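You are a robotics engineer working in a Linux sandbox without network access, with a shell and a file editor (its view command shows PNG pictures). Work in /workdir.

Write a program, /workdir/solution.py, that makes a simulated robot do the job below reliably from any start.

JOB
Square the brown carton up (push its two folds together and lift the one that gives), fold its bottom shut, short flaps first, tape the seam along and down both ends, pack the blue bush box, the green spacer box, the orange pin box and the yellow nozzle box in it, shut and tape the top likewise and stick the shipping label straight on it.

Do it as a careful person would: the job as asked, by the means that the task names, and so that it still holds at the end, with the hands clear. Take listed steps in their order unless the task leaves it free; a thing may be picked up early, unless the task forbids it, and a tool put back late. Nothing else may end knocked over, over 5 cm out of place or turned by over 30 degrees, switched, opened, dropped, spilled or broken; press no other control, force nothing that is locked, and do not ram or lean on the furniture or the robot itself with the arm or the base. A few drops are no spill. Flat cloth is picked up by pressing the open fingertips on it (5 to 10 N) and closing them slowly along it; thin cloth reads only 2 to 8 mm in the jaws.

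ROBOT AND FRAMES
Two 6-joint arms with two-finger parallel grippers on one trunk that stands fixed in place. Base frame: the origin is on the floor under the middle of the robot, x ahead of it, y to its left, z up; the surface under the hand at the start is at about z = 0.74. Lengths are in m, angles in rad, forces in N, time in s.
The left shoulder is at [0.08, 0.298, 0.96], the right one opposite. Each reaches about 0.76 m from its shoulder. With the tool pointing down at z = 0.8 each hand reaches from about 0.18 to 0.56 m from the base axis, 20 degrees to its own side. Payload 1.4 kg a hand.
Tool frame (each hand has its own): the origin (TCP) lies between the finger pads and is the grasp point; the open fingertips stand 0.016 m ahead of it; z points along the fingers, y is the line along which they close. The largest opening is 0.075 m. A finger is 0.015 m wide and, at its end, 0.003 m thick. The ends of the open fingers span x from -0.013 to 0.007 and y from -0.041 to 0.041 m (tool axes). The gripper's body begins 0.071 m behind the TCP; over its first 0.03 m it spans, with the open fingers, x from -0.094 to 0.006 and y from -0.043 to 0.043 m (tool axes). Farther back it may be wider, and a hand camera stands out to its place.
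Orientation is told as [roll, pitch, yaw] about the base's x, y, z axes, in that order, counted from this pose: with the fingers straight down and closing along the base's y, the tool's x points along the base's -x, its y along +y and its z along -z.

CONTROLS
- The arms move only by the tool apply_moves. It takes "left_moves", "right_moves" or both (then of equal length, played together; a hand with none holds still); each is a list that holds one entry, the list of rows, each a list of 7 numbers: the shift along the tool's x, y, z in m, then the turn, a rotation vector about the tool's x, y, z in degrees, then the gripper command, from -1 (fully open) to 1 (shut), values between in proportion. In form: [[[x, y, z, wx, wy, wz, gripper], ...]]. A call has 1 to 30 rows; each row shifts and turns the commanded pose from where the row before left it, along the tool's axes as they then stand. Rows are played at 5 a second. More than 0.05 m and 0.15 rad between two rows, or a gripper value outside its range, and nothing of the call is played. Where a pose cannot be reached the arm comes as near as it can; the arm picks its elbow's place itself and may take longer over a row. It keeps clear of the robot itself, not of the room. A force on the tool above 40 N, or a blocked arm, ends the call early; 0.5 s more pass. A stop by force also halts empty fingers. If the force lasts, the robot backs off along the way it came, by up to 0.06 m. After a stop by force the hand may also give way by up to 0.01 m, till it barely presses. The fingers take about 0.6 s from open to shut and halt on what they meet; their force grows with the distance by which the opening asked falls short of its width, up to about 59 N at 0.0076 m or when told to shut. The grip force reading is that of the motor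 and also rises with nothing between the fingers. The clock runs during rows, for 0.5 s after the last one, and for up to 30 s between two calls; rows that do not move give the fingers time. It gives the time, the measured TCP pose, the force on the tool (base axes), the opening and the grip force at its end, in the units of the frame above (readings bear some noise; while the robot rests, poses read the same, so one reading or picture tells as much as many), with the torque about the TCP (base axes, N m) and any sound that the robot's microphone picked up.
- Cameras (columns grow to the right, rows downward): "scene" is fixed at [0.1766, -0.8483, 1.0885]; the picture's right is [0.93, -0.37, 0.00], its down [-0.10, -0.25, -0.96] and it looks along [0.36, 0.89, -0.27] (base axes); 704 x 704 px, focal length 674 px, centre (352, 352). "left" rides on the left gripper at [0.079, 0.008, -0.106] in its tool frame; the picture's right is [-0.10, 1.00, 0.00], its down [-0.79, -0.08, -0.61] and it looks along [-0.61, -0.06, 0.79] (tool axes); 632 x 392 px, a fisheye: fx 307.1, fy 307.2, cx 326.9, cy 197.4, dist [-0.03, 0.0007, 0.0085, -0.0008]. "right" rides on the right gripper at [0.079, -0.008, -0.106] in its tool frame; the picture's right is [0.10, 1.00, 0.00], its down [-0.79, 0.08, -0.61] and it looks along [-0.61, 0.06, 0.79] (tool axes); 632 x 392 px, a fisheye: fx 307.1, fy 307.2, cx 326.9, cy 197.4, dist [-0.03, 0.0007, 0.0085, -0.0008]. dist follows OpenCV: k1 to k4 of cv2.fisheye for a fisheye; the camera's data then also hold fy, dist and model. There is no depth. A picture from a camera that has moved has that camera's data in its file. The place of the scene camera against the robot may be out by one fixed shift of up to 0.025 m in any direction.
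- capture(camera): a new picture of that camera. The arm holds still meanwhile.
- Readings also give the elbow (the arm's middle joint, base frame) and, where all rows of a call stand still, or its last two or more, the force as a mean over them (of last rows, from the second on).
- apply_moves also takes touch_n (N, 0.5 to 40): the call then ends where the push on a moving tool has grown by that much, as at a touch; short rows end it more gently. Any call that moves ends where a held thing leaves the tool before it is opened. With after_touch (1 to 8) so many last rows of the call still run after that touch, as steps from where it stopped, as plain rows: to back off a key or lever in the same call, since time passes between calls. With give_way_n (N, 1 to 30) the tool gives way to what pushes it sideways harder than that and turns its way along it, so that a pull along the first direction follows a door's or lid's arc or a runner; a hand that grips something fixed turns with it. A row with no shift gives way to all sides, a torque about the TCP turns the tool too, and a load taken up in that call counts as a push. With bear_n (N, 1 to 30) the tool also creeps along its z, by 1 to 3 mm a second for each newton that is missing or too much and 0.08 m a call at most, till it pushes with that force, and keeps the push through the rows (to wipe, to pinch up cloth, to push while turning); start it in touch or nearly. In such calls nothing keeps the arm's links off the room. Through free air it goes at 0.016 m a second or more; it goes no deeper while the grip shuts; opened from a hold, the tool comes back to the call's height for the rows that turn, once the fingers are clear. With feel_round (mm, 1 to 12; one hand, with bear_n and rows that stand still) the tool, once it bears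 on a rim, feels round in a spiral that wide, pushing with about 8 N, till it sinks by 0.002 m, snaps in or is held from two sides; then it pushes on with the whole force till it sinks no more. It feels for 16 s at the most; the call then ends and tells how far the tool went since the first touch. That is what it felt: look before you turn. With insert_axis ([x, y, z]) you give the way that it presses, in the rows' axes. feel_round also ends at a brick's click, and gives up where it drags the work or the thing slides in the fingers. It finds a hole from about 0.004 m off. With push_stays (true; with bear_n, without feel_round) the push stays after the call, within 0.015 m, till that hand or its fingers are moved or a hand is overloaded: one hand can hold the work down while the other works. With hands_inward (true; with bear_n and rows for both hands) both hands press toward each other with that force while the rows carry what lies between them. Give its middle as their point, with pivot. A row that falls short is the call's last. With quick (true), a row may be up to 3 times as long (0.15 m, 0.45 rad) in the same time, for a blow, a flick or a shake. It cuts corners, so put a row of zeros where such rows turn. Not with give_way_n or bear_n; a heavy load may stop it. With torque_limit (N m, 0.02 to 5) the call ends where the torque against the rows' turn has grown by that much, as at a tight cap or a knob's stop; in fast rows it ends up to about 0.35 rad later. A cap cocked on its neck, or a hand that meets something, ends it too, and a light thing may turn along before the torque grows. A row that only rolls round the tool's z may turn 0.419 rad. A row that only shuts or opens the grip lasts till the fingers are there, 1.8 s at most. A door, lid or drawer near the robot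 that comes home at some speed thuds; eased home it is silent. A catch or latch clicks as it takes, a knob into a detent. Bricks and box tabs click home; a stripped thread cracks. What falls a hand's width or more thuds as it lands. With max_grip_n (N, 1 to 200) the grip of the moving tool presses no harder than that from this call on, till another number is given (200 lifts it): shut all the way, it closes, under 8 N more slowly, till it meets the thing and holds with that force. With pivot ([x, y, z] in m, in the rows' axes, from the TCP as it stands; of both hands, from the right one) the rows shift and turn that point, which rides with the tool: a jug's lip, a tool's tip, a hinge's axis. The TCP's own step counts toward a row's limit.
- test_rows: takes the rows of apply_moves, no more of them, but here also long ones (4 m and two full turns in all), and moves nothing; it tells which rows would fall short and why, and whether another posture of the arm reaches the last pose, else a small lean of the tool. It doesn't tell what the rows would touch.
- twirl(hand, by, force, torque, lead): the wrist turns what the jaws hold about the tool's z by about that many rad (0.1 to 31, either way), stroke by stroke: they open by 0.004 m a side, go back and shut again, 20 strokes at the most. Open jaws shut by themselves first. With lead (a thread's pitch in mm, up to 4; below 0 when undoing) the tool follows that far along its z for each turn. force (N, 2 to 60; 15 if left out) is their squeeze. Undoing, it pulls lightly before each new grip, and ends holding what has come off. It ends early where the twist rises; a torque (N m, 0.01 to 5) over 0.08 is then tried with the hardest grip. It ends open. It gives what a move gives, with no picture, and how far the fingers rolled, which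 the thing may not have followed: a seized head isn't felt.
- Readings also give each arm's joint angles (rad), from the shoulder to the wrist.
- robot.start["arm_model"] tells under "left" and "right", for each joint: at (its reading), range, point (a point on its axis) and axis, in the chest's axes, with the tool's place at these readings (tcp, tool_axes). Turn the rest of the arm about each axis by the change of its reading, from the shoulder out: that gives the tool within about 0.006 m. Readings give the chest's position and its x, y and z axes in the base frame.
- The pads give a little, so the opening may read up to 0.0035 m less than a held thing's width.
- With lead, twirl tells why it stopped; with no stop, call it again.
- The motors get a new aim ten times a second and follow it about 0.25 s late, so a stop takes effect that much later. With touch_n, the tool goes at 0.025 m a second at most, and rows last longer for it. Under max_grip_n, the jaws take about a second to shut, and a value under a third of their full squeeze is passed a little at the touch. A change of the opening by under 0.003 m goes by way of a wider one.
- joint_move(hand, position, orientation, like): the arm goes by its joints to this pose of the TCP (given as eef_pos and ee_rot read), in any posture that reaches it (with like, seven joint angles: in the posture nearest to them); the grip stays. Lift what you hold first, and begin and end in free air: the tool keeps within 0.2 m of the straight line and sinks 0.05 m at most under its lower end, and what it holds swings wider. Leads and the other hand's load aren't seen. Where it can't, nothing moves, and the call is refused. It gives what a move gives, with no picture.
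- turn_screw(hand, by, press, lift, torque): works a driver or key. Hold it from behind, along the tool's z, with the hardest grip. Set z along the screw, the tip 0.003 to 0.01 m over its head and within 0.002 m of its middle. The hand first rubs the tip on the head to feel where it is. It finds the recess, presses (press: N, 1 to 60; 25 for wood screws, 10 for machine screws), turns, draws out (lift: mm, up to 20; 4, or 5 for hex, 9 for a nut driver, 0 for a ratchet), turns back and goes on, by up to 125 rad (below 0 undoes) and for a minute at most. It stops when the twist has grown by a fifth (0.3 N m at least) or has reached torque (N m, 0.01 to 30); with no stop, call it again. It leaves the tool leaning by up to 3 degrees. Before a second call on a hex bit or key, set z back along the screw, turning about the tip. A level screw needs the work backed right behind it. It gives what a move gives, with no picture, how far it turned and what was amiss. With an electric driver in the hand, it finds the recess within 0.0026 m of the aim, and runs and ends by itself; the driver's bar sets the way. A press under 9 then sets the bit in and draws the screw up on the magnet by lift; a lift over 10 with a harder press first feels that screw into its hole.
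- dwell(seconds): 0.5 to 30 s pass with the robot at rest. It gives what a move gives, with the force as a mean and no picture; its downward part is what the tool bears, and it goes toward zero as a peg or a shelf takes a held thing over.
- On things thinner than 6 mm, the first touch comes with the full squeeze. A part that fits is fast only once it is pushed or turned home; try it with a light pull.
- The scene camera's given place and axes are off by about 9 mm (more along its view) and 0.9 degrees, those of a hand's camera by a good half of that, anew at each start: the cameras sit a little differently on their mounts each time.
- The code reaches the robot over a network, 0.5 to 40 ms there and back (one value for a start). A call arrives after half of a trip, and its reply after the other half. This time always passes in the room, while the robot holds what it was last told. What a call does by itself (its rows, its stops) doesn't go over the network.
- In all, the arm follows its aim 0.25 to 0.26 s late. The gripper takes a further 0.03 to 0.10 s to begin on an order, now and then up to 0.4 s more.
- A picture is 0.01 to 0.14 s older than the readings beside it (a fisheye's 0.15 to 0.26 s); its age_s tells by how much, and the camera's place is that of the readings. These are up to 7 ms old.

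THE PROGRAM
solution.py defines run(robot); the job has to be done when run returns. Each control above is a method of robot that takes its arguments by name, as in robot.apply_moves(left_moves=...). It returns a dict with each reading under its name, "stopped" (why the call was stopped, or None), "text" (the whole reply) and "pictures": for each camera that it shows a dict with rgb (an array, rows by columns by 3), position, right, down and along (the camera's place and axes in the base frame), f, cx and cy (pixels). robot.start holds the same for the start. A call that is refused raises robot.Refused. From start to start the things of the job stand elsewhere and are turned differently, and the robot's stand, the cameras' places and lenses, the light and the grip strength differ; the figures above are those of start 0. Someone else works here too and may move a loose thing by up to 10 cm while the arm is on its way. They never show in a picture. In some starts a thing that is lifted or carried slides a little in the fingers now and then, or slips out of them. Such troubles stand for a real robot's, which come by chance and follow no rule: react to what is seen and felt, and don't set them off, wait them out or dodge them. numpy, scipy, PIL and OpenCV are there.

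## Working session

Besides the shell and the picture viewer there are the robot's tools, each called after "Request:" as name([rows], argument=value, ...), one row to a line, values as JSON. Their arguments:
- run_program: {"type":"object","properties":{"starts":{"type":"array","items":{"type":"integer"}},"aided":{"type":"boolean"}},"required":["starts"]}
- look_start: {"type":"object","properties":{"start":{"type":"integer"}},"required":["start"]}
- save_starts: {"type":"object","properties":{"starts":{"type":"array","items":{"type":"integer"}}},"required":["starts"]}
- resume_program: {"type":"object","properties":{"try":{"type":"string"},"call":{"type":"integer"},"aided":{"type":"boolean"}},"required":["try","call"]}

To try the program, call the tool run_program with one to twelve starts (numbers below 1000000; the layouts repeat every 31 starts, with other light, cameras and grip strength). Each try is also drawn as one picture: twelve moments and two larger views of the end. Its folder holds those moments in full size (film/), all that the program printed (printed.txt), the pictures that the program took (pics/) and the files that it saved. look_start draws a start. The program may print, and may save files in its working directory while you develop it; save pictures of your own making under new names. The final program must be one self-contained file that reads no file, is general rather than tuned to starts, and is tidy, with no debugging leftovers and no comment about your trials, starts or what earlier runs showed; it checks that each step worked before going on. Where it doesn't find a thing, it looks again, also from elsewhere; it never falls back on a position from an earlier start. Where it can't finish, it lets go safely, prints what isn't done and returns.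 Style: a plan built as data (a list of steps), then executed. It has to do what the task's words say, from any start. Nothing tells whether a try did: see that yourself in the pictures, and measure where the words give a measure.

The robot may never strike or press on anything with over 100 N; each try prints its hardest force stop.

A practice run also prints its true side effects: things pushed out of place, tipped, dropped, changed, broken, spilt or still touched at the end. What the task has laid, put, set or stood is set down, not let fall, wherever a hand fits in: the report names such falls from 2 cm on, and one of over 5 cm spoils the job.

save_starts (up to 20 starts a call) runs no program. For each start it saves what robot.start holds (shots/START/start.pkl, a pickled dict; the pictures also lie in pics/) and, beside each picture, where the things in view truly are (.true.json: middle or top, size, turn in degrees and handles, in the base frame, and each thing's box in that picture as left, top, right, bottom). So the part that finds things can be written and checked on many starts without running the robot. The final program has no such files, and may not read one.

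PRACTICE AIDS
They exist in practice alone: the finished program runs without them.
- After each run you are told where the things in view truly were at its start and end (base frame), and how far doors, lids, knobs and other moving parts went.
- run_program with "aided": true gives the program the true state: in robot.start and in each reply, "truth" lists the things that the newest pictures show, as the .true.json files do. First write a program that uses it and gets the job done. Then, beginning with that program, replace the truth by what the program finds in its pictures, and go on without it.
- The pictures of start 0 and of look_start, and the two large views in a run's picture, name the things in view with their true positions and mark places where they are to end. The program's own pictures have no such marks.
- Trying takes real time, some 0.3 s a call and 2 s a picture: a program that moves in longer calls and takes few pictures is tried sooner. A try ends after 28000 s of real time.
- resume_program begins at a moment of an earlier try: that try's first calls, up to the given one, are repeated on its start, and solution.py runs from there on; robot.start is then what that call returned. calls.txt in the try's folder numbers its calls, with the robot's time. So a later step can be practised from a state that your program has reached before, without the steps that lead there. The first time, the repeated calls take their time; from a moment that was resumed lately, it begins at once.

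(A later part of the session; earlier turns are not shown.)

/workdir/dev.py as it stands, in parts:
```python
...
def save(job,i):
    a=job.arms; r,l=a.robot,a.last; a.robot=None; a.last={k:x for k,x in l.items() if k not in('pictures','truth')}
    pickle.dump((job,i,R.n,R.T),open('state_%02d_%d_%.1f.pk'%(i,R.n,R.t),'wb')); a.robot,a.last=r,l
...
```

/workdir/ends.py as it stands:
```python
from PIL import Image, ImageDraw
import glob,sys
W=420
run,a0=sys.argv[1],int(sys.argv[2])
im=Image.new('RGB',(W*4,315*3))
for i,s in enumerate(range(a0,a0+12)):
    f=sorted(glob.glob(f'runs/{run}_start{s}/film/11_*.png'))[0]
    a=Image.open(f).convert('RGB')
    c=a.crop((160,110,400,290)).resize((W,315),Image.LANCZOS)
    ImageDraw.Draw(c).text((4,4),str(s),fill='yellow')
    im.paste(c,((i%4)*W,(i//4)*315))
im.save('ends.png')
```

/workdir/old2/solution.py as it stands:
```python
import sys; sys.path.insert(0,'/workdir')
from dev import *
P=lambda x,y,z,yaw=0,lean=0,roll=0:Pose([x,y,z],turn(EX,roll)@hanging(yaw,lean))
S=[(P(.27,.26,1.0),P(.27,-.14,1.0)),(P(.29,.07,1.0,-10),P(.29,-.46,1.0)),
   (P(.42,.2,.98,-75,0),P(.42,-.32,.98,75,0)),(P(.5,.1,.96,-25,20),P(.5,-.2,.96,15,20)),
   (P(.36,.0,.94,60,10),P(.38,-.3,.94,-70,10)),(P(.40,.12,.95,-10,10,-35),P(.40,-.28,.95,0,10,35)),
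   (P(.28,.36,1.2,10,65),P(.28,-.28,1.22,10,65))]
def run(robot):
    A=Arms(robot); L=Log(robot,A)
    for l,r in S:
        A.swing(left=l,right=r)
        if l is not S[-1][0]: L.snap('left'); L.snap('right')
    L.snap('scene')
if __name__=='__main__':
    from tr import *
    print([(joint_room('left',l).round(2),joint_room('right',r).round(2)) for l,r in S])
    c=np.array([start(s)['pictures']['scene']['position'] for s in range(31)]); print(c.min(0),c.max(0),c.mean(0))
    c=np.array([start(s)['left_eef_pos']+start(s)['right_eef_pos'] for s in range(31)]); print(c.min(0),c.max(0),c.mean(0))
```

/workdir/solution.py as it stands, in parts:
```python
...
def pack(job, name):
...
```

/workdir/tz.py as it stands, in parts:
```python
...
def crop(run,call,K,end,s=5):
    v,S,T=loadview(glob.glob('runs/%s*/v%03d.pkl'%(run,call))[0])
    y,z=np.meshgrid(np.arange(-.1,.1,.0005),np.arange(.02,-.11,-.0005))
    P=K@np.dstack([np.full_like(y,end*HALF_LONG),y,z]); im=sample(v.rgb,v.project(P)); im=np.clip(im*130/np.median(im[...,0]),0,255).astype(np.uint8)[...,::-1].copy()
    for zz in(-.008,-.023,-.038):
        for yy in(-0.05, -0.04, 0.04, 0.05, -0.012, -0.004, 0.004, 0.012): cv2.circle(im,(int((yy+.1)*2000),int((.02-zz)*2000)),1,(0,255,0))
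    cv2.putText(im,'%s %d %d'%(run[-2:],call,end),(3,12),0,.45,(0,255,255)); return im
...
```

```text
truly, at the start (base frame, m): brown carton middle [0.495, -0.23, 0.742], turned -94.0 degrees; blue bush box middle [0.328, -0.015, 0.759], turned -53.0 degrees; brown carton inside top [0.451, -0.226, 0.828], turned -94.0 degrees; green spacer box middle [0.382, 0.097, 0.757], turned -25.0 degrees; orange pin box middle [0.449, -0.015, 0.755], turned 79.0 degrees; yellow nozzle box middle [0.517, 0.093, 0.758], turned 22.0 degrees; shipping label middle [0.606, 0.015, 0.815], turned -97.0 degrees; brown carton left bottom flap middle [0.408, -0.188, 0.749], turned to 0.0 degrees (shut 90.0, open 0.0); brown carton front bottom flap middle [0.402, -0.223, 0.742], turned to 0.0 degrees (shut 90.0, open 0.0); brown carton left wall middle [0.498, -0.195, 0.749], turned to 2.0 degrees (shut 90.0, open 0.0); brown carton back bottom flap middle [0.389, -0.392, 0.752], turned to 0.0 degrees (shut 90.0, open 0.0); brown carton right bottom flap middle [0.39, -0.428, 0.745], turned to -0.0 degrees (shut 90.0, open 0.0); brown carton back wall middle [0.483, -0.399, 0.752], turned to 178.0 degrees (shut 90.0, open 0.0); brown carton left top flap middle [0.587, -0.201, 0.749], turned to 0.0 degrees (shut 90.0, open 0.0); notes bin middle [0.52, 0.265, 0.802], turned -90.0 degrees; brown carton front top flap middle [0.589, -0.237, 0.742], turned to 0.0 degrees (shut 90.0, open 0.0)
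truly, at the end (base frame, m): brown carton middle [0.383, -0.206, 0.792], turned 157.0 degrees; shipping label middle [0.392, -0.16, 0.845], turned -114.0 degrees; brown carton front top flap middle [0.4, -0.166, 0.843], turned to 90.1 degrees (shut 90.0, open 0.0); brown carton right top flap middle [0.343, -0.093, 0.831], turned to 100.3 degrees (shut 90.0, open 0.0); brown carton left top flap middle [0.487, -0.157, 0.839], turned to 89.8 degrees (shut 90.0, open 0.0); brown carton right wall middle [0.303, -0.078, 0.792], turned to 88.5 degrees (shut 90.0, open 0.0); brown carton back top flap middle [0.431, -0.084, 0.843], turned to 90.1 degrees (shut 90.0, open 0.0); notes bin middle [0.52, 0.265, 0.802], turned -90.0 degrees; brown carton left wall middle [0.528, -0.173, 0.792], turned to 88.5 degrees (shut 90.0, open 0.0); brown carton back wall middle [0.448, -0.045, 0.792], turned to 91.5 degrees (shut 90.0, open 0.0)
truly, parts that move: brown carton left bottom flap turns from 90 (shut) to 0 (open) degrees: 0 at the start, 0 to 165.2 on the way, 89.7 at the end; brown carton front bottom flap turns from 90 (shut) to 0 (open) degrees: 0 at the start, -0.7 to 90.3 on the way, 90 at the end; brown carton left wall turns from 90 (shut) to 0 (open) degrees: 2 at the start, 2 to 135 on the way, 88.5 at the end; brown carton back bottom flap turns from 90 (shut) to 0 (open) degrees: 0 at the start, -1.7 to 90.3 on the way, 90 at the end; brown carton right bottom flap turns from 90 (shut) to 0 (open) degrees: -0 at the start, -0 to 102 on the way, 89.7 at the end; brown carton back wall turns from 90 (shut) to 0 (open) degrees: 178 at the start, 45 to 178 on the way, 91.5 at the end; brown carton left top flap turns from 90 (shut) to 0 (open) degrees: 0 at the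 start, 0 to 98.6 on the way, 89.8 at the end; brown carton front top flap turns from 90 (shut) to 0 (open) degrees: 0 at the start, -1.4 to 90.3 on the way, 90.1 at the end
Done.

start 1075: the program ran to its end; ended at 952 s after 611 calls; force stops 0; side effects: none; picture: runs/120_start1075/film.png
truly, at the start (base frame, m): brown carton middle [0.4, -0.145, 0.742], turned -90.0 degrees; blue bush box middle [0.305, 0.043, 0.759], turned -76.0 degrees; brown carton inside top [0.355, -0.145, 0.828], turned -90.0 degrees; green spacer box middle [0.255, 0.235, 0.757], turned -19.0 degrees; orange pin box middle [0.463, 0.059, 0.755], turned 89.0 degrees; yellow nozzle box middle [0.406, 0.18, 0.758], turned -146.0 degrees; shipping label middle [0.57, 0.105, 0.815], turned -90.0 degrees; brown carton left bottom flap middle [0.31, -0.11, 0.749], turned to 0.0 degrees (shut 90.0, open 0.0); brown carton front bottom flap middle [0.306, -0.145, 0.742], turned to 0.0 degrees (shut 90.0, open 0.0); brown carton left wall middle [0.4, -0.11, 0.749], turned to 2.0 degrees (shut 90.0, open 0.0); brown carton back bottom flap middle [0.306, -0.315, 0.752], turned to 0.0 degrees (shut 90.0, open 0.0); brown carton back wall middle [0.4, -0.315, 0.752], turned to 178.0 degrees (shut 90.0, open 0.0); brown carton right bottom flap middle [0.31, -0.35, 0.745], turned to -0.0 degrees (shut 90.0, open 0.0); brown carton left top flap middle [0.49, -0.11, 0.749], turned to 0.0 degrees (shut 90.0, open 0.0); brown carton front top flap middle [0.494, -0.145, 0.742], turned to 0.0 degrees (shut 90.0, open 0.0); brown carton right wall middle [0.4, -0.35, 0.745], turned to 2.0 degrees (shut 90.0, open 0.0)
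truly, at the end (base frame, m): brown carton middle [0.372, -0.202, 0.792], turned 149.0 degrees; shipping label middle [0.399, -0.16, 0.845], turned -122.0 degrees; brown carton front top flap middle [0.394, -0.165, 0.843], turned to 90.1 degrees (shut 90.0, open 0.0); notes bin middle [0.474, 0.322, 0.802], turned -91.0 degrees; brown carton right top flap middle [0.348, -0.087, 0.834], turned to 97.2 degrees (shut 90.0, open 0.0); brown carton left top flap middle [0.484, -0.168, 0.839], turned to 89.9 degrees (shut 90.0, open 0.0); brown carton back top flap middle [0.438, -0.09, 0.843], turned to 90.0 degrees (shut 90.0, open 0.0); brown carton front bottom flap middle [0.394, -0.165, 0.742], turned to 90.0 degrees (shut 90.0, open 0.0); brown carton right wall middle [0.311, -0.065, 0.792], turned to 89.7 degrees (shut 90.0, open 0.0); brown carton left wall middle [0.521, -0.19, 0.792], turned to 89.7 degrees (shut 90.0, open 0.0); red tape gun middle [0.428, -0.56, 0.769], turned 10.0 degrees; brown carton back wall middle [0.46, -0.053, 0.792], turned to 90.3 degrees (shut 90.0, open 0.0)
truly, parts that move: brown carton left bottom flap turns from 90 (shut) to 0 (open) degrees: 0 at the start, 0 to 158 on the way, 89.7 at the end; brown carton front bottom flap turns from 90 (shut) to 0 (open) degrees: 0 at the start, -2.1 to 90.3 on the way, 90 at the end; brown carton left wall turns from 90 (shut) to 0 (open) degrees: 2 at the start, 2 to 135 on the way, 89.7 at the end; brown carton back bottom flap turns from 90 (shut) to 0 (open) degrees: 0 at the start, -0.7 to 90.3 on the way, 90 at the end; brown carton back wall turns from 90 (shut) to 0 (open) degrees: 178 at the start, 45 to 178 on the way, 90.3 at the end; brown carton right bottom flap turns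 from 90 (shut) to 0 (open) degrees: -0 at the start, -0 to 105.9 on the way, 89.7 at the end; brown carton left top flap turns from 90 (shut) to 0 (open) degrees: 0 at the start, -1.8 to 103.8 on the way, 89.9 at the end; brown carton front top flap turns from 90 (shut) to 0 (open) degrees: 0 at the start, -2.1 to 90.3 on the way, 90.1 at the end
Done.

start 1076: the program ran to its end; ended at 1021 s after 638 calls; force stops 0; side effects: none; picture: runs/120_start1076/film.png
truly, at the start (base frame, m): blue bush box middle [0.431, 0.242, 0.759], turned 151.0 degrees; brown carton inside top [0.432, -0.206, 0.828], turned -79.0 degrees; green spacer box middle [0.573, 0.008, 0.757], turned 175.0 degrees; orange pin box middle [0.557, 0.134, 0.755], turned 170.0 degrees; yellow nozzle box middle [0.737, -0.049, 0.758], turned 84.0 degrees; shipping label middle [0.726, 0.076, 0.815], turned -96.0 degrees; brown carton left bottom flap middle [0.381, -0.18, 0.749], turned to 0.0 degrees (shut 90.0, open 0.0); brown carton front bottom flap middle [0.384, -0.215, 0.742], turned to 0.0 degrees (shut 90.0, open 0.0); brown carton left wall middle [0.469, -0.163, 0.749], turned to 2.0 degrees (shut 90.0, open 0.0); brown carton back bottom flap middle [0.415, -0.382, 0.752], turned to 0.0 degrees (shut 90.0, open 0.0); brown carton left top flap middle [0.558, -0.146, 0.749], turned to 0.0 degrees (shut 90.0, open 0.0); brown carton right bottom flap middle [0.426, -0.416, 0.745], turned to -0.0 degrees (shut 90.0, open 0.0); brown carton back wall middle [0.508, -0.365, 0.752], turned to 178.0 degrees (shut 90.0, open 0.0); brown carton front top flap middle [0.568, -0.18, 0.742], turned to 0.0 degrees (shut 90.0, open 0.0); brown carton right wall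 middle [0.514, -0.399, 0.745], turned to 2.0 degrees (shut 90.0, open 0.0); brown carton back top flap middle [0.6, -0.347, 0.752], turned to 0.0 degrees (shut 90.0, open 0.0)
truly, at the end (base frame, m): brown carton middle [0.424, -0.167, 0.792], turned 153.0 degrees; shipping label middle [0.448, -0.123, 0.845], turned -118.0 degrees; brown carton front top flap middle [0.443, -0.128, 0.843], turned to 90.2 degrees (shut 90.0, open 0.0); brown carton right top flap middle [0.393, -0.055, 0.835], turned to 95.0 degrees (shut 90.0, open 0.0); brown carton left top flap middle [0.535, -0.124, 0.839], turned to 89.9 degrees (shut 90.0, open 0.0); brown carton right wall middle [0.355, -0.035, 0.792], turned to 91.1 degrees (shut 90.0, open 0.0); brown carton front bottom flap middle [0.443, -0.128, 0.742], turned to 90.0 degrees (shut 90.0, open 0.0); brown carton back top flap middle [0.485, -0.051, 0.843], turned to 90.1 degrees (shut 90.0, open 0.0); brown carton left wall middle [0.573, -0.144, 0.792], turned to 91.1 degrees (shut 90.0, open 0.0); notes bin middle [0.62, 0.265, 0.802], turned -90.0 degrees
truly, parts that move: brown carton left bottom flap turns from 90 (shut) to 0 (open) degrees: 0 at the start, 0 to 158.3 on the way, 89.7 at the end; brown carton front bottom flap turns from 90 (shut) to 0 (open) degrees: 0 at the start, -1.7 to 90.3 on the way, 90 at the end; brown carton left wall turns from 90 (shut) to 0 (open) degrees: 2 at the start, 2 to 135 on the way, 91.1 at the end; brown carton back bottom flap turns from 90 (shut) to 0 (open) degrees: 0 at the start, -0.3 to 90.3 on the way, 90 at the end; brown carton left top flap turns from 90 (shut) to 0 (open) degrees: 0 at the start, 0 to 99.6 on the way, 89.9 at the end; brown carton right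 bottom flap turns from 90 (shut) to 0 (open) degrees: -0 at the start, -0 to 103.2 on the way, 89.7 at the end; brown carton back wall turns from 90 (shut) to 0 (open) degrees: 178 at the start, 45 to 178 on the way, 88.9 at the end; brown carton front top flap turns from 90 (shut) to 0 (open) degrees: 0 at the start, -1.4 to 90.3 on the way, 90.2 at the end
Done.

start 1078: the program ran to its end; ended at 839 s after 558 calls; force stops 2, the hardest at 40 N; side effects: none; picture: runs/120_start1078/film.png
truly, at the start (base frame, m): brown carton middle [0.501, -0.229, 0.742], turned -68.0 degrees; blue bush box middle [0.439, 0.017, 0.759], turned 77.0 degrees; brown carton inside top [0.46, -0.245, 0.828], turned -68.0 degrees; green spacer box middle [0.442, 0.179, 0.757], turned 103.0 degrees; orange pin box middle [0.72, -0.058, 0.755], turned -64.0 degrees; yellow nozzle box middle [0.561, -0.009, 0.758], turned -81.0 degrees; shipping label middle [0.744, 0.086, 0.815], turned -119.0 degrees; brown carton left bottom flap middle [0.405, -0.229, 0.749], turned to 0.0 degrees (shut 90.0, open 0.0); brown carton front bottom flap middle [0.414, -0.263, 0.742], turned to 0.0 degrees (shut 90.0, open 0.0); brown carton left wall middle [0.488, -0.196, 0.749], turned to 2.0 degrees (shut 90.0, open 0.0); brown carton left top flap middle [0.572, -0.163, 0.749], turned to 0.0 degrees (shut 90.0, open 0.0); brown carton back bottom flap middle [0.477, -0.421, 0.752], turned to 0.0 degrees (shut 90.0, open 0.0); brown carton front top flap middle [0.588, -0.194, 0.742], turned to 0.0 degrees (shut 90.0, open 0.0); brown carton back wall middle [0.564, -0.386, 0.752], turned to 178.0 degrees (shut 90.0, open 0.0); brown carton right bottom flap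 middle [0.494, -0.452, 0.745], turned to -0.0 degrees (shut 90.0, open 0.0); brown carton back top flap middle [0.651, -0.351, 0.752], turned to 0.0 degrees (shut 90.0, open 0.0)
truly, at the end (base frame, m): brown carton middle [0.47, -0.181, 0.876], turned -28.0 degrees; blue bush box middle [0.414, 0.334, 0.759], turned 90.0 degrees; brown carton inside top [0.51, -0.105, 0.921], turned -28.0 degrees; green spacer box middle [0.442, 0.185, 0.757], turned 104.0 degrees; orange pin box middle [0.481, 0.116, 0.755], turned -91.0 degrees; yellow nozzle box middle [0.416, 0.262, 0.758], turned -90.0 degrees; shipping label middle [0.744, 0.086, 0.815], turned -119.0 degrees; brown carton front bottom flap middle [0.49, -0.143, 0.927], turned to 90.2 degrees (shut 90.0, open 0.0); brown carton left bottom flap middle [0.441, -0.068, 0.919], turned to 95.8 degrees (shut 90.0, open 0.0); brown carton front top flap middle [0.47, -0.181, 0.783], turned to -0.0 degrees (shut 90.0, open 0.0); brown carton left wall middle [0.403, -0.048, 0.876], turned to 89.5 degrees (shut 90.0, open 0.0); brown carton right bottom flap middle [0.581, -0.141, 0.923], turned to 90.0 degrees (shut 90.0, open 0.0); brown carton back bottom flap middle [0.532, -0.067, 0.927], turned to 90.2 degrees (shut 90.0, open 0.0); brown carton left top flap middle [0.403, -0.048, 0.787], turned to 0.0 degrees (shut 90.0, open 0.0); brown carton right wall middle [0.619, -0.162, 0.876], turned to 89.5 degrees (shut 90.0, open 0.0); notes bin middle [0.62, 0.265, 0.802], turned -90.0 degrees
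truly, parts that move: brown carton left bottom flap turns from 90 (shut) to 0 (open) degrees: 0 at the start, 0 to 160.7 on the way, 95.8 at the end; brown carton front bottom flap turns from 90 (shut) to 0 (open) degrees: 0 at the start, -2.2 to 90.3 on the way, 90.2 at the end; brown carton left wall turns from 90 (shut) to 0 (open) degrees: 2 at the start, 2 to 135 on the way, 89.5 at the end; brown carton left top flap turns from 90 (shut) to 0 (open) degrees: 0 at the start, 0 to 0 on the way, 0 at the end; brown carton back bottom flap turns from 90 (shut) to 0 (open) degrees: 0 at the start, -1.5 to 90.3 on the way, 90.2 at the end; brown carton front top flap turns from 90 (shut) to 0 (open) degrees: 0 at the start, -0.8 to 13.6 on the way, -0 at the end; brown carton back wall turns from 90 (shut) to 0 (open) degrees: 178 at the start, 45 to 178 on the way, 90.5 at the end; brown carton right bottom flap turns from 90 (shut) to 0 (open) degrees: -0 at the start, -0 to 98.7 on the way, 90 at the end
Stopped: the tape gun was held up.
Not done: tape the bottom; turn the carton over; bring it to the working place again; pack the blue bush box; pack the green spacer box; pack the orange pin box; pack the yellow nozzle box; fold the top shut; tape the top; put the tape gun back; stick the label on; take the hands clear.

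start 1080: the program ran to its end; ended at 1143 s after 741 calls; force stops 0; side effects: none; picture: runs/120_start1080/film.png
truly, at the start (base frame, m): brown carton middle [0.48, -0.205, 0.742], turned -75.0 degrees; blue bush box middle [0.457, 0.002, 0.759], turned 176.0 degrees; brown carton inside top [0.437, -0.217, 0.828], turned -75.0 degrees; green spacer box middle [0.43, 0.169, 0.757], turned -56.0 degrees; orange pin box middle [0.633, -0.02, 0.755], turned 93.0 degrees; yellow nozzle box middle [0.604, 0.108, 0.758], turned 130.0 degrees; shipping label middle [0.746, 0.049, 0.815], turned -97.0 degrees; brown carton left bottom flap middle [0.384, -0.194, 0.749], turned to 0.0 degrees (shut 90.0, open 0.0); brown carton front bottom flap middle [0.389, -0.229, 0.742], turned to 0.0 degrees (shut 90.0, open 0.0); brown carton left wall middle [0.471, -0.171, 0.749], turned to 2.0 degrees (shut 90.0, open 0.0); brown carton back bottom flap middle [0.433, -0.394, 0.752], turned to 0.0 degrees (shut 90.0, open 0.0); brown carton right bottom flap middle [0.446, -0.426, 0.745], turned to -0.0 degrees (shut 90.0, open 0.0); brown carton back wall middle [0.524, -0.369, 0.752], turned to 178.0 degrees (shut 90.0, open 0.0); brown carton left top flap middle [0.558, -0.148, 0.749], turned to 0.0 degrees (shut 90.0, open 0.0); brown carton front top flap middle [0.57, -0.181, 0.742], turned to 0.0 degrees (shut 90.0, open 0.0); brown carton right wall middle [0.533, -0.403, 0.745], turned to 2.0 degrees (shut 90.0, open 0.0)
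truly, at the end (base frame, m): brown carton middle [0.438, -0.151, 0.792], turned 153.0 degrees; shipping label middle [0.452, -0.108, 0.845], turned -120.0 degrees; brown carton front top flap middle [0.458, -0.113, 0.843], turned to 90.2 degrees (shut 90.0, open 0.0); brown carton right top flap middle [0.406, -0.036, 0.833], turned to 97.5 degrees (shut 90.0, open 0.0); brown carton left top flap middle [0.545, -0.11, 0.839], turned to 89.9 degrees (shut 90.0, open 0.0); brown carton right wall middle [0.368, -0.017, 0.792], turned to 88.4 degrees (shut 90.0, open 0.0); brown carton front bottom flap middle [0.458, -0.113, 0.742], turned to 90.0 degrees (shut 90.0, open 0.0); brown carton back top flap middle [0.494, -0.033, 0.843], turned to 90.1 degrees (shut 90.0, open 0.0); notes bin middle [0.62, 0.265, 0.802], turned -90.0 degrees; brown carton left wall middle [0.584, -0.129, 0.792], turned to 88.4 degrees (shut 90.0, open 0.0); red tape gun middle [0.54, -0.561, 0.769], turned 10.0 degrees
truly, parts that move: brown carton left bottom flap turns from 90 (shut) to 0 (open) degrees: 0 at the start, 0 to 161.1 on the way, 89.7 at the end; brown carton front bottom flap turns from 90 (shut) to 0 (open) degrees: 0 at the start, -1.6 to 90.3 on the way, 90 at the end; brown carton left wall turns from 90 (shut) to 0 (open) degrees: 2 at the start, 2 to 135 on the way, 88.4 at the end; brown carton back bottom flap turns from 90 (shut) to 0 (open) degrees: 0 at the start, -0.5 to 90.3 on the way, 90 at the end; brown carton right bottom flap turns from 90 (shut) to 0 (open) degrees: -0 at the start, -0 to 102.1 on the way, 89.7 at the end; brown carton back wall turns from 90 (shut) to 0 (open) degrees: 178 at the start, 45 to 178 on the way, 91.6 at the end;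 brown carton left top flap turns from 90 (shut) to 0 (open) degrees: 0 at the start, -0.8 to 99.3 on the way, 89.9 at the end; brown carton front top flap turns from 90 (shut) to 0 (open) degrees: 0 at the start, -1.1 to 90.3 on the way, 90.2 at the end
Done.

start 1085: the program ran to its end; ended at 976 s after 624 calls; force stops 0; side effects: none; picture: runs/120_start1085/film.png
truly, at the start (base frame, m): brown carton middle [0.45, -0.045, 0.742], turned -90.0 degrees; blue bush box middle [0.367, 0.144, 0.759], turned -154.0 degrees; brown carton inside top [0.405, -0.045, 0.828], turned -90.0 degrees; green spacer box middle [0.307, 0.296, 0.757], turned -155.0 degrees; orange pin box middle [0.516, 0.154, 0.755], turned 67.0 degrees; yellow nozzle box middle [0.435, 0.281, 0.758], turned -174.0 degrees; shipping label middle [0.62, 0.205, 0.815], turned -90.0 degrees; brown carton front bottom flap middle [0.356, -0.045, 0.742], turned to 0.0 degrees (shut 90.0, open 0.0); brown carton left bottom flap middle [0.36, -0.01, 0.749], turned to 0.0 degrees (shut 90.0, open 0.0); brown carton back bottom flap middle [0.356, -0.215, 0.752], turned to 0.0 degrees (shut 90.0, open 0.0); brown carton right bottom flap middle [0.36, -0.25, 0.745], turned to -0.0 degrees (shut 90.0, open 0.0); brown carton left wall middle [0.45, -0.01, 0.749], turned to 2.0 degrees (shut 90.0, open 0.0); notes bin middle [0.52, 0.415, 0.802], turned -90.0 degrees; brown carton back wall middle [0.45, -0.215, 0.752], turned to 178.0 degrees (shut 90.0, open 0.0); brown carton right wall middle [0.45, -0.25, 0.745], turned to 2.0 degrees (shut 90.0, open 0.0); brown carton front top flap middle [0.544, -0.045, 0.742], turned to 0.0 degrees (shut 90.0, open 0.0)
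truly, at the end (base frame, m): brown carton middle [0.371, -0.207, 0.792], turned 152.0 degrees; shipping label middle [0.393, -0.164, 0.845], turned -119.0 degrees; brown carton front top flap middle [0.391, -0.169, 0.843], turned to 90.2 degrees (shut 90.0, open 0.0); brown carton right top flap middle [0.342, -0.093, 0.835], turned to 95.5 degrees (shut 90.0, open 0.0); brown carton left top flap middle [0.481, -0.168, 0.839], turned to 89.9 degrees (shut 90.0, open 0.0); brown carton back top flap middle [0.433, -0.092, 0.843], turned to 90.1 degrees (shut 90.0, open 0.0); brown carton front bottom flap middle [0.391, -0.169, 0.742], turned to 90.0 degrees (shut 90.0, open 0.0); brown carton right wall middle [0.305, -0.073, 0.792], turned to 89.9 degrees (shut 90.0, open 0.0); notes bin middle [0.52, 0.415, 0.802], turned -90.0 degrees; red tape gun middle [0.474, -0.458, 0.769], turned 10.0 degrees; brown carton left wall middle [0.519, -0.188, 0.792], turned to 89.9 degrees (shut 90.0, open 0.0); brown carton back wall middle [0.453, -0.054, 0.792], turned to 90.1 degrees (shut 90.0, open 0.0); small parcel tape roll middle [0.4, -0.66, 0.764], turned -90.0 degrees
truly, parts that move: brown carton front bottom flap turns from 90 (shut) to 0 (open) degrees: 0 at the start, -1.4 to 90.3 on the way, 90 at the end; brown carton left bottom flap turns from 90 (shut) to 0 (open) degrees: 0 at the start, 0 to 159.9 on the way, 89.7 at the end; brown carton back bottom flap turns from 90 (shut) to 0 (open) degrees: 0 at the start, -0.1 to 90.3 on the way, 90 at the end; brown carton right bottom flap turns from 90 (shut) to 0 (open) degrees: -0 at the start, -0 to 99.3 on the way, 89.7 at the end; brown carton left wall turns from 90 (shut) to 0 (open) degrees: 2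 at the start, 2 to 135 on the way, 89.9 at the end; brown carton back wall turns from 90 (shut) to 0 (open) degrees: 178 at the start, 45 to 178 on the way, 90.1 at the end; brown carton right wall turns from 90 (shut) to 0 (open) degrees: 2 at the start, 2 to 135 on the way, 89.9 at the end; brown carton front top flap turns from 90 (shut) to 0 (open) degrees: 0 at the start, -1.7 to 90.3 on the way, 90.2 at the end
Done.
```

```bash
cd /workdir && sed -i 's/range(a0,a0+12)/[1067,1068,1069,1070,1071,1072,1073,1075,1076,1078,1080,1085]/' ends.py && python3 ends.py 120 0 && python3 - <<'E'
import glob,os
for s in [1067,1068,1069,1070,1071,1072,1073,1075,1076,1078,1080,1085]:
    d=f'runs/120_start{s}/pics/'
    P=sorted((int(os.path.basename(f)[:-4].split('_')[0]),os.path.basename(f)[:-4].split('_')[1]) for f in glob.glob(d+'*.png'))
    ix=[i for i in range(1,len(P)) if P[i][0]-P[i-1][0]>35]
    seq=''.join((' ' if i and P[i][0]-P[i-1][0]>1 else '')+P[i][1][0] for i in range(len(P))).replace('lrs','T')
    print(s,[P[i][0] for i in ix],seq[23:])
E
grep -n -i "force\|stop" runs/120_start1078/calls.txt | head -20; grep -n -i "force\|stop" runs/120_start1073/calls.txt | head; tail -5 runs/120_start1078/calls.txt; grep -n "held up" solution.py
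```

```text
1067 [320, 612]  r l T T T TT T T T T T T T T T T r r r ls ls TT T TT T T T T l T l l T l l T l l T l T T T T T T r ls ls T r r l l l rs rs
1068 [305, 591]  T T T TT T T T T T T T T T T r r r ls ls TT T TT T T l T l l T l l T l l T l T T T T T T r ls ls T r r l l l rs rs
1069 [348, 655]  l T T lr s TT T T T T T T T T T T T T T T T T r ls ls TT T TT T T T T l T l l T l l T l l l l l T l T T T T T T r ls ls T l l l l l rs rs
1070 [314, 605]  l l T T T TT T T T T T T T T T T r r r ls ls TT T TT T T T T l T l l T l l T l l T l T T T T T T r ls ls T r r l l l rs rs
1071 [330, 624]  l l T T T TT T T T T T T T T T T T T r r r ls ls TT T TT T T T T l T l l T l l T l l T l T T T T T T r ls ls T r r l l l rs rs
1072 [332, 636]  l l l l T T T TT T T T T T T T T T T T T r r r ls ls TT T TT T T T T l l l l T l l T l l T l l T l T T T T T T r ls ls T r rsr l l l rs rs
1073 [820, 1140]  l T T T T T TT T T T T T T T TTT T T T T T T TTT T T T T T T TTT T T T T T T TTT T T T T T T TTT T T T T T T TTT T T T T T T TTT T T r r r ls ls TT T TT T T T T l T l l l l l l T l l T l l l l l T l T T T T T T r ls ls T r r l l l rs rs
1075 [307, 599]  T T T TT T T T T T T T T T T T T r r r ls ls TT T TT T T T T l T l l T l l T l l T l T T T T T T r ls ls T r r l l l rs rs
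1076 [331, 625]  l r l T T T TT T T T T T T T T T T r r r ls ls TT T TT T T T T l T l l T l l T l l T l T T T T T T r ls ls T r r l l l rs rs
1078 [348, 447, 545]  l r l T T T T T TT T T T T T T T T T T r r r ls ls T T T r ls ls T T T r ls ls T T T r r r ls
1080 [338, 437, 730]  l l T T T TT T T T T T T T T T T T T r r r ls ls T T T r ls ls TT T TT T T T T T l T l l T l l T l l T l T T T T T T r ls ls T r r l l l rs rs
1085 [320, 611]  l T T T TT T T T T T T T T T T T T r r r ls ls TT T TT T T T T l T l l T l l T l l T l T T T T T T r ls ls T r r l l l rs rs
554 828.3 s apply_moves
555 829.5 s apply_moves
556 832.5 s apply_moves
557 833.7 s apply_moves
558 838.8 s apply_moves
360:                return trouble or "held up"
1199:        raise Failed(f"the {hand} arm is held up on its way")
2239:            raise Failed("the tape gun was held up")
```

View /workdir/runs/120_start1078/film.png

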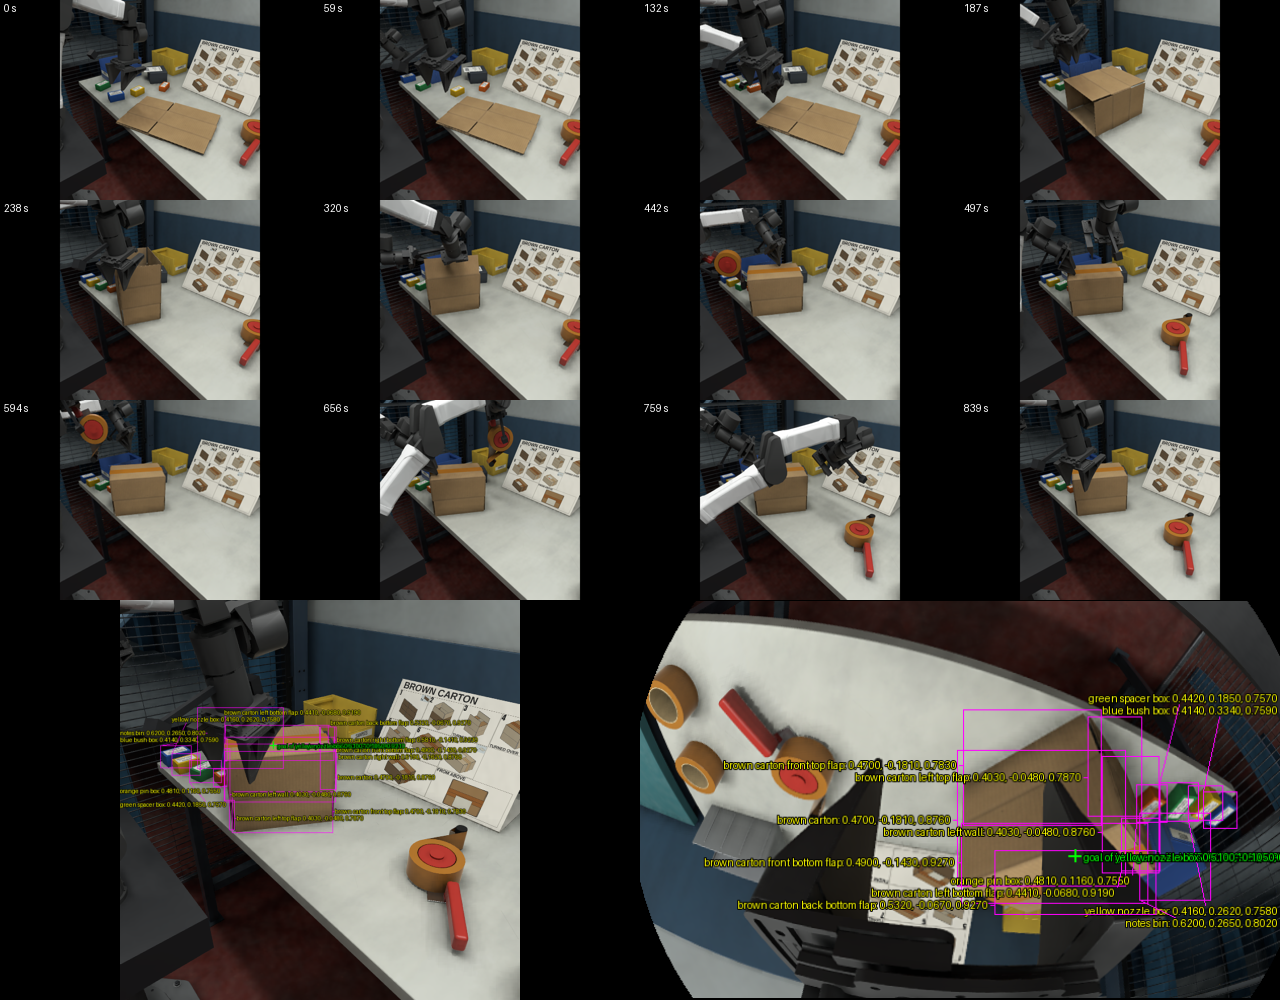

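View /workdir/runs/120_start1073/film.png

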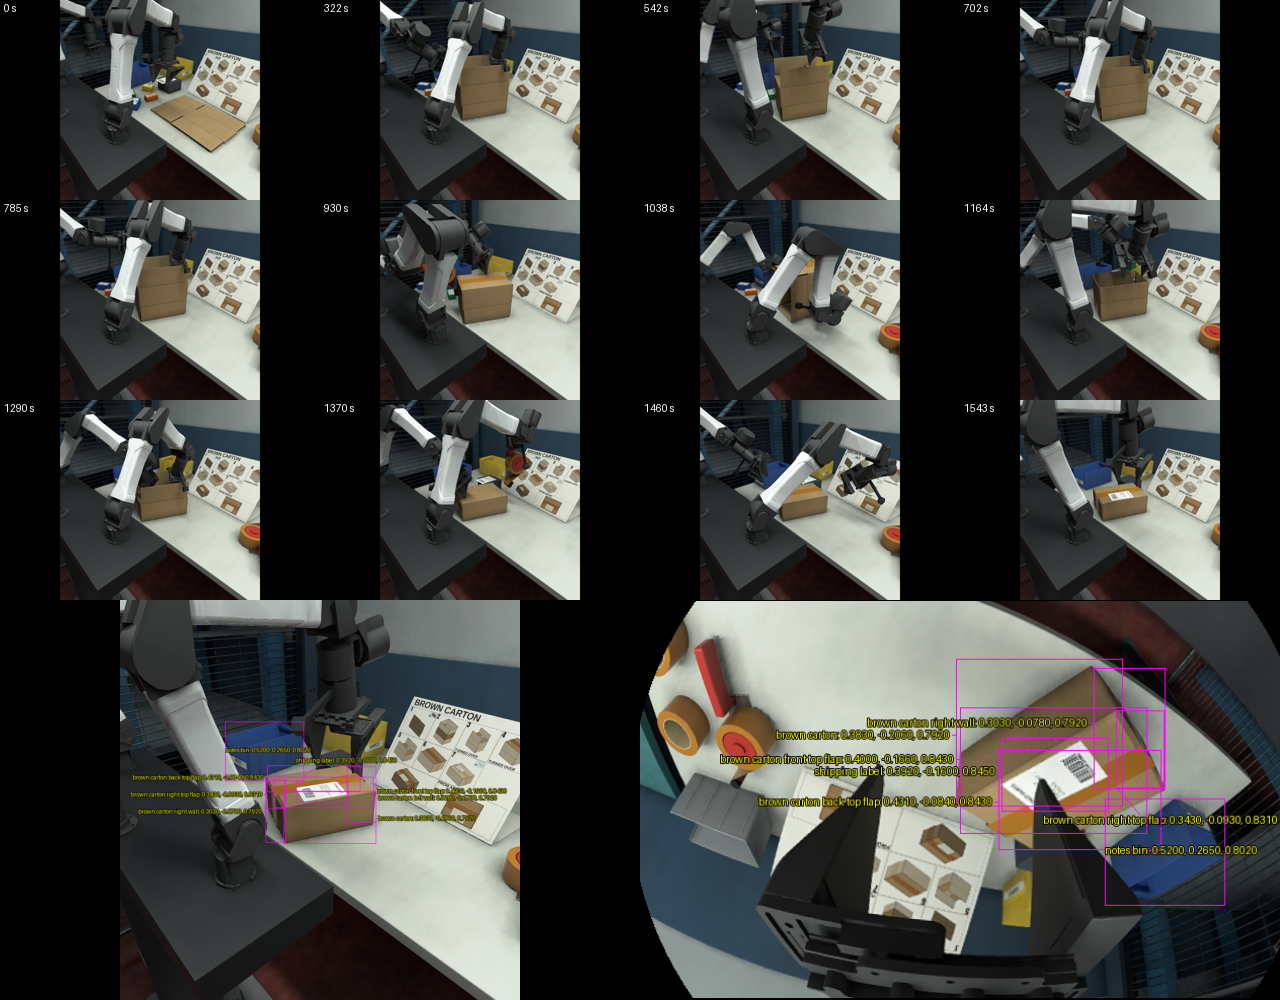

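```bash
cd /workdir && cat > chk120.py <<'E'
import glob,sys,os
from PIL import Image, ImageDraw
tape=[];pack=[];odd=[]
for s in [1067,1068,1069,1070,1071,1072,1073,1075,1076,1078,1080,1085]:
    d=f'runs/120_start{s}/pics/'
    P=sorted((int(os.path.basename(f)[:-4].split('_')[0]),os.path.basename(f)[:-4].split('_')[1]) for f in glob.glob(d+'*.png'))
    ix=[i for i in range(1,len(P)) if P[i][0]-P[i-1][0]>35]
    f=lambda i:d+'%03d_%s.png'%P[i]
    if s in (1078,1080):
        odd+= [(s,f(i+k)) for i in ix for k in (0,1,3) if i+k<len(P)]
    if s==1078: continue
    tape.append([(s,f(i+k)) for i in (ix[-2],ix[-1]) for k in (0,1)])
    singles=[i for i in range(ix[-2],ix[-1]) if P[i][1]=='left' and P[i+1][1]=='left']
    pack.append((s,f(singles[-1])))
def sheet(items,cols,box,w,name):
    h=int(w*(box[3]-box[1])/(box[2]-box[0])); im=Image.new('RGB',(w*cols,h*(-(-len(items)//cols))))
    for i,(s,f) in enumerate(items):
        c=Image.open(f).convert('RGB').crop(box).rotate(180).resize((w,h),Image.LANCZOS); ImageDraw.Draw(c).text((3,3),f'{s} {os.path.basename(f)[:-4]}',fill='yellow'); im.paste(c,((i%cols)*w,(i//cols)*h))
    im.save(name)
sheet(sum(tape,[]),8,(170,0,490,250),240,'m1.png'); sheet(pack,4,(60,0,572,330),460,'m2.png'); sheet(odd,6,(120,0,540,300),320,'m3.png')
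E
python3 chk120.py; sed -n 2085,2300p solution.py
```

```text
    for target, place in GUN_LOOKOUTS:
        job.travel("right", watching("right", vec(*target, TABLE), vec(*place))[0], OPENING)
        views += job.sight.look("right", "scene")
        for some in (views, views[-2:-1]):
            x, y, _ = search(some, layers, (bench.edge + 0.04, bench.edge + 0.45, bench.roll.p[1] + 0.08, -0.1), [0])[0]
            shapes = [fallen_gun_shape(x, y, yaw, *pitch) for yaw in range(0, 360, 30) for pitch in ((), (15,))]
            for shape in shapes:
                job.sight.fit(views[-2:], [shape], (30, 15, 6, 3))
            best = max(shapes, key=lambda shape: shape.agreement * shape.agreeing)
            if best.agreement > 0.5:
                return fallen_gun(*best.values)
    raise Failed("the tape gun is not to be seen")


def reaching(points, gap, obstacles):
    """Poses that put the right fingertips on the points, each as upright as the arm and the obstacles allow."""
    ways = list(product((20, 30, 40, 50, 60), (0, 20, -20, 40, -40)))
    return [first_good(((margin("right", pose, gap, obstacles), pose) for pose in
                        (fingertip(point, hanging(bearing("right", point) + aside, lean)) for lean, aside in ways)), 0.012)[1]
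            for point in points]


def tip_gun(job, gun):
    """Push over a gun that stands on its roll, so that it lies hub up."""
    start, = reaching([gun @ (HUB + 0.055 * EZ) + 0.035 * EZ], 0.0, job.bench.obstacles())
    job.travel("right", start, 0.0)
    job.arms.go("right", start.moved(-0.085 * gun.R[:, 2]), start.moved(0.05 * EZ), speed=0.06)


def drag_gun(job, gun):
    """Pinch the knob of the hub and draw the lying gun to the free part of the table."""
    arms, knob = job.arms, gun @ (HUB + 0.026 * EZ)
    free = vec(max(0.44, job.bench.edge + 0.13), -0.47, knob[2])
    start, end = reaching([knob, free], 0.045, job.bench.obstacles("gun", "handle"))
    job.travel("right", start.moved(0.04 * EZ), 0.045)
    met = arms.bear("right", start, -4 * EZ)
    end = end.moved(met.p - start.p)
    arms.play([{"right_gap": 0.0, "rows": 5}, *({"right": loaded("right", met.toward(end, share), -4 * EZ)} for share in (0.3, 0.6, 1))],
              speed=0.06, max_grip_n=15)
    arms.play([{"right_gap": 0.045, "rows": 3}, {"right": arms.pose("right").moved(0.06 * EZ)}])


def recover_gun(job):
    """Bring a gun that has slipped out to lie flat with its handle in reach."""
    for attempt in range(6):
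        gun = find_fallen_gun(job)
        job.bench.gun = gun @ Pose(-GUN_HEIGHT * EZ)
        if gun.R[2, 2] < 0.5:
            tip_gun(job, gun)
        elif np.linalg.norm((gun.p - shoulder("right"))[:2]) > 0.58 and attempt < 5:
            drag_gun(job, gun)
        else:
            return
    raise Failed("the tape gun cannot be laid flat again")


def lay_gun(job, place, grip):
    """Carry the gun to its place, lower it and let go; one that has slipped out is recovered."""
    arms, bench, pose = job.arms, job.bench, gun_frame(place) @ grip
    moves = (partial(job.travel, "right", bearing_gun(gun_frame(place, 0.04), grip)),
             partial(arms.go, "right", bearing_gun(gun_frame(place, 0.015), grip), speed=0.1),
             partial(arms.go, "right", bearing_gun(gun_frame(place), grip), pose, touch_n=12))
    for move in moves:
        if holds_gun(job):
            move()
    job.loads["right"] = None
    if holds_gun(job):
        arms.play([{"right_gap": GUN_GAP, "rows": 4}, {"right": backed_off(pose, 0.09)}], speed=0.1)
        bench.gun = place
    else:
        arms.play([{"right_gap": OPENING, "rows": 4}])
        recover_gun(job)


def gun_stage(bench, goal):
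    """How to take the gun, how it then sits, and the place on the way to the goal up to which that grip reaches."""
    obstacles = bench.obstacles("gun", "handle", "table")
    stops = {share: bench.gun.toward(goal, share[1]).moved((share[0] - share[1]) * (goal.p - bench.gun.p))
             for share in product((1, 0.7, 0.4), (1, 0.75, 0.5, 0.25, 0))}
    stops = {share: stop for share, stop in stops.items()
             if share == (1, 1) or min(thing.clearance(carried(gun_frame(stop), GUN_BALLS)) for thing in obstacles) > 0.01}

    def lack(place, grip):
        poses = [backed_off(gun_frame(place) @ grip, distance) for distance in (0, 0.07)]
        return max(6 * max(0.3 - joint_room("right", pose), 0) + 200 * max(0.012 - clearance("right", pose, GUN_GAP, obstacles), 0)
                   for pose in poses)

    def stages():
        for number, grip in enumerate(GUN_GRIPS):
            gain, stop = first_good(((sum(share) - lack(stop, grip), stop) for share, stop in stops.items()), 2)
            takes = ((grip.turned(EX, roll).turned(EZ, skew), np.hypot(skew, 1.5 * roll)) for skew, roll in GUN_TWISTS)
            ease, take = first_good(((-twist / 100 - lack(bench.gun, take), take) for take, twist in takes), 0)
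            yield gain + ease - 0.01 * number, (take, grip, stop)

    return first_good(stages(), 1.9)[1]


def move_gun(job, goal):
    """Bring the lying gun to a place, in stages where no one grip reaches all the way."""
    bench = job.bench
    for attempt in range(8):
        if bench.gun.is_near(goal, *vec(0.016, 0.15) * (1 + attempt / 7)):
            return
        take, grip, stop = gun_stage(bench, goal)
        if take_gun(job, take, grip):
            lay_gun(job, stop, grip)
            bench.gun = job.find("gun", "right", bench.gun)
    raise Failed("the tape gun cannot be brought to its place")


def ready_gun(job):
    """Take the gun the way round that taping needs; returns where it lay."""
    bench = job.bench
    for _ in range(5):
        if joint_room("right", gun_frame(bench.gun) @ TAPING_GRIP) < 0.05:
            move_gun(job, gun_rest(bench))
        if take_gun(job, TAPING_GRIP, TAPING_GRIP):
            return bench.gun_taken[0]
    raise Failed("the tape gun cannot be taken")


def return_gun(job):
    move_gun(job, job.bench.gun_home)


def seen_grip(job):
    """Look how the gun truly sits in the fingers."""
    def slid(v):
        return Pose(R=turn(EY, v[3])) @ grip.inv() @ Pose(v[:3], turn(EZ, v[4]))

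    def fitted(swing):
        shape = Shape(lambda v: slid(v) @ corners, parts, (0, 0, 0, swing, 0), (0.01, 0.008, 0.001, 6, 2), "right")
        job.sight.fit(views, [shape], (30, 15, 6, 3))
        return shape.agreement, slid(shape.values).inv()

    (place, grip), views = job.bench.gun_taken, job.sight.look("left", "scene")
    corners = np.vstack([gun_corners(), FREE_TAPE])
    parts = [(colour, faces + [(-4, -3, -2, -1)] * (colour == "tape")) for colour, faces in GUN_PARTS]
    agreement, seen = first_good(map(fitted, (0, -12, -24, -36, 12)), 0.55)
    note_gun(job, place, seen if agreement > 0.4 else grip)
    return job.bench.gun_taken[1]


def roll_tape(job, way, grip, allowances):
    """Lead the roller along its way. For each push, `allowances` keeps what makes up for the arm's give
    across that push and for where the card was met along it. Card that is felt early shifts the rest of the way."""
    arms, carton, early = job.arms, job.bench.standing, np.zeros(3)
    for along, z, tilt, ahead, up, *aside in way:
        gun, push = gun_on(carton @ Pose(sum(aside) * EY), along, z, tilt).moved(early), carton.R @ vec(ahead, 0, up)
        shift = allowances.get((ahead, up), allowances[0, 0])
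        trouble = arms.go("right", bearing_gun(gun.moved(shift), grip, push), speed=0.06)
        check_gun(job)
        miss = gun @ ROLLER - arms.pose("right") @ grip.inv() @ ROLLER
        if trouble and np.linalg.norm(miss) > 0.05:
            raise Failed("the tape gun was held up")
        inward = np.outer(push, push) / max(push @ push, 1)
        shift = (np.eye(3) - inward) @ (shift + 0.7 * miss) + inward @ (allowances[0, 0] - miss)
        allowances[ahead, up] = np.clip(shift, -0.025, 0.025)
        if ahead == FEELING and miss @ push > 0:
            early = -inward @ miss


def down_near_end(arms):
    """The roller's way down the near end; the lowest dab is repeated while the tape is not heard to run."""
    yield from OVER_NEAR_END
    for z, tilt, aside in DABS:
        yield -END - 0.008, z, tilt, 0, 0, aside
        yield -END, z, tilt, 5, 0, aside
        if z < -0.04 and "rip" in arms.heard:
            break
        yield -END - 0.012, z, tilt, 0, 0, aside
    yield from TEAR_OFF


def lay_strip(job):
    """Tape up the far end, along the seam and down the near end, while the left hand keeps the carton down."""
    arms, carton = job.arms, job.bench.standing
    ready = bearing_gun(gun_on(carton, *UP_FAR_END[0][:3]), TAPING_GRIP)
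    for pose in (bearing_gun(gun_frame(GUN_STAGING, 0.03), TAPING_GRIP), ready.turned(EZ, -10, shoulder("right")), ready):
        job.travel("right", pose)
        check_gun(job)
    grip, allowances = seen_grip(job), {(0, 0): np.zeros(3)}
    if not grip.is_near(TAPING_GRIP, 0.03, 0.15):
        raise Slipped
    roll_tape(job, UP_FAR_END, grip, allowances)
    grip = seen_grip(job)
    roll_tape(job, FAR_HALF, grip, allowances)
    hold = carton @ fingertip(vec(0.03, 0.055, 2 * BOARD), hanging(-45, 37))
    aside = hold.moved(carton.R @ vec(-0.04, 0.12, 0.04))
    arms.play([{"left": straddle(carton)}, {"left": straddle(carton).ahead(-0.03)},
               {"left": straddle(carton, 0.02, 0.14).ahead(-0.03), "left_gap": 0.0}, {"left": aside}], speed=0.12)
    roll_tape(job, NEAR_HALF, grip, allowances)
    arms.go("left", hold.moved(0.03 * EZ), speed=0.12)
    arms.bear("left", hold, -15 * EZ)
    roll_tape(job, down_near_end(arms), grip, allowances)
    arms.go("left", hold, hold.moved(0.03 * EZ), aside, speed=0.12)


def tape_contrast(views, carton, point, outward):
    """How many times as strongly coloured the seam is there as the card beside it; None where it is not seen."""
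    row = carton @ (point + np.outer((-0.05, -0.04, 0.04, 0.05, -0.012, -0.004, 0.004, 0.012), EY))
    for view in sorted(views, key=lambda v: -unit(v.pose.p - row[0]) @ carton.R @ outward):
        pixels = view.project(row)
        clear = sample(view.hidden | ~view.mask("card"), pixels, 1) == 0
        colour = sample(view.saturation * view.value, pixels)
        if unit(view.pose.p - row[0]) @ carton.R @ outward > 0.15 and clear[:4].sum() > 1 and clear[4:].sum() > 1:
            return np.median(colour[4:][clear[4:]]) / max(np.median(colour[:4][clear[:4]]), 0.01)
    return None


def is_taped(job, depth):
    """Look at the seam and so far down both ends, from further places as long as a stretch is hidden."""
    bench, views = job.bench, []
    for left, right in (((-0.17, 0.06, 0.09), (0.22, -0.15, 0.06)), ((-0.12, 0.12, 0.15), (0.14, -0.13, 0.14))):
        for h, place in zip(HANDS, (left, right)):
            target = bench.standing @ vec(-0.05 * SIDE[h], 0, 0)
```

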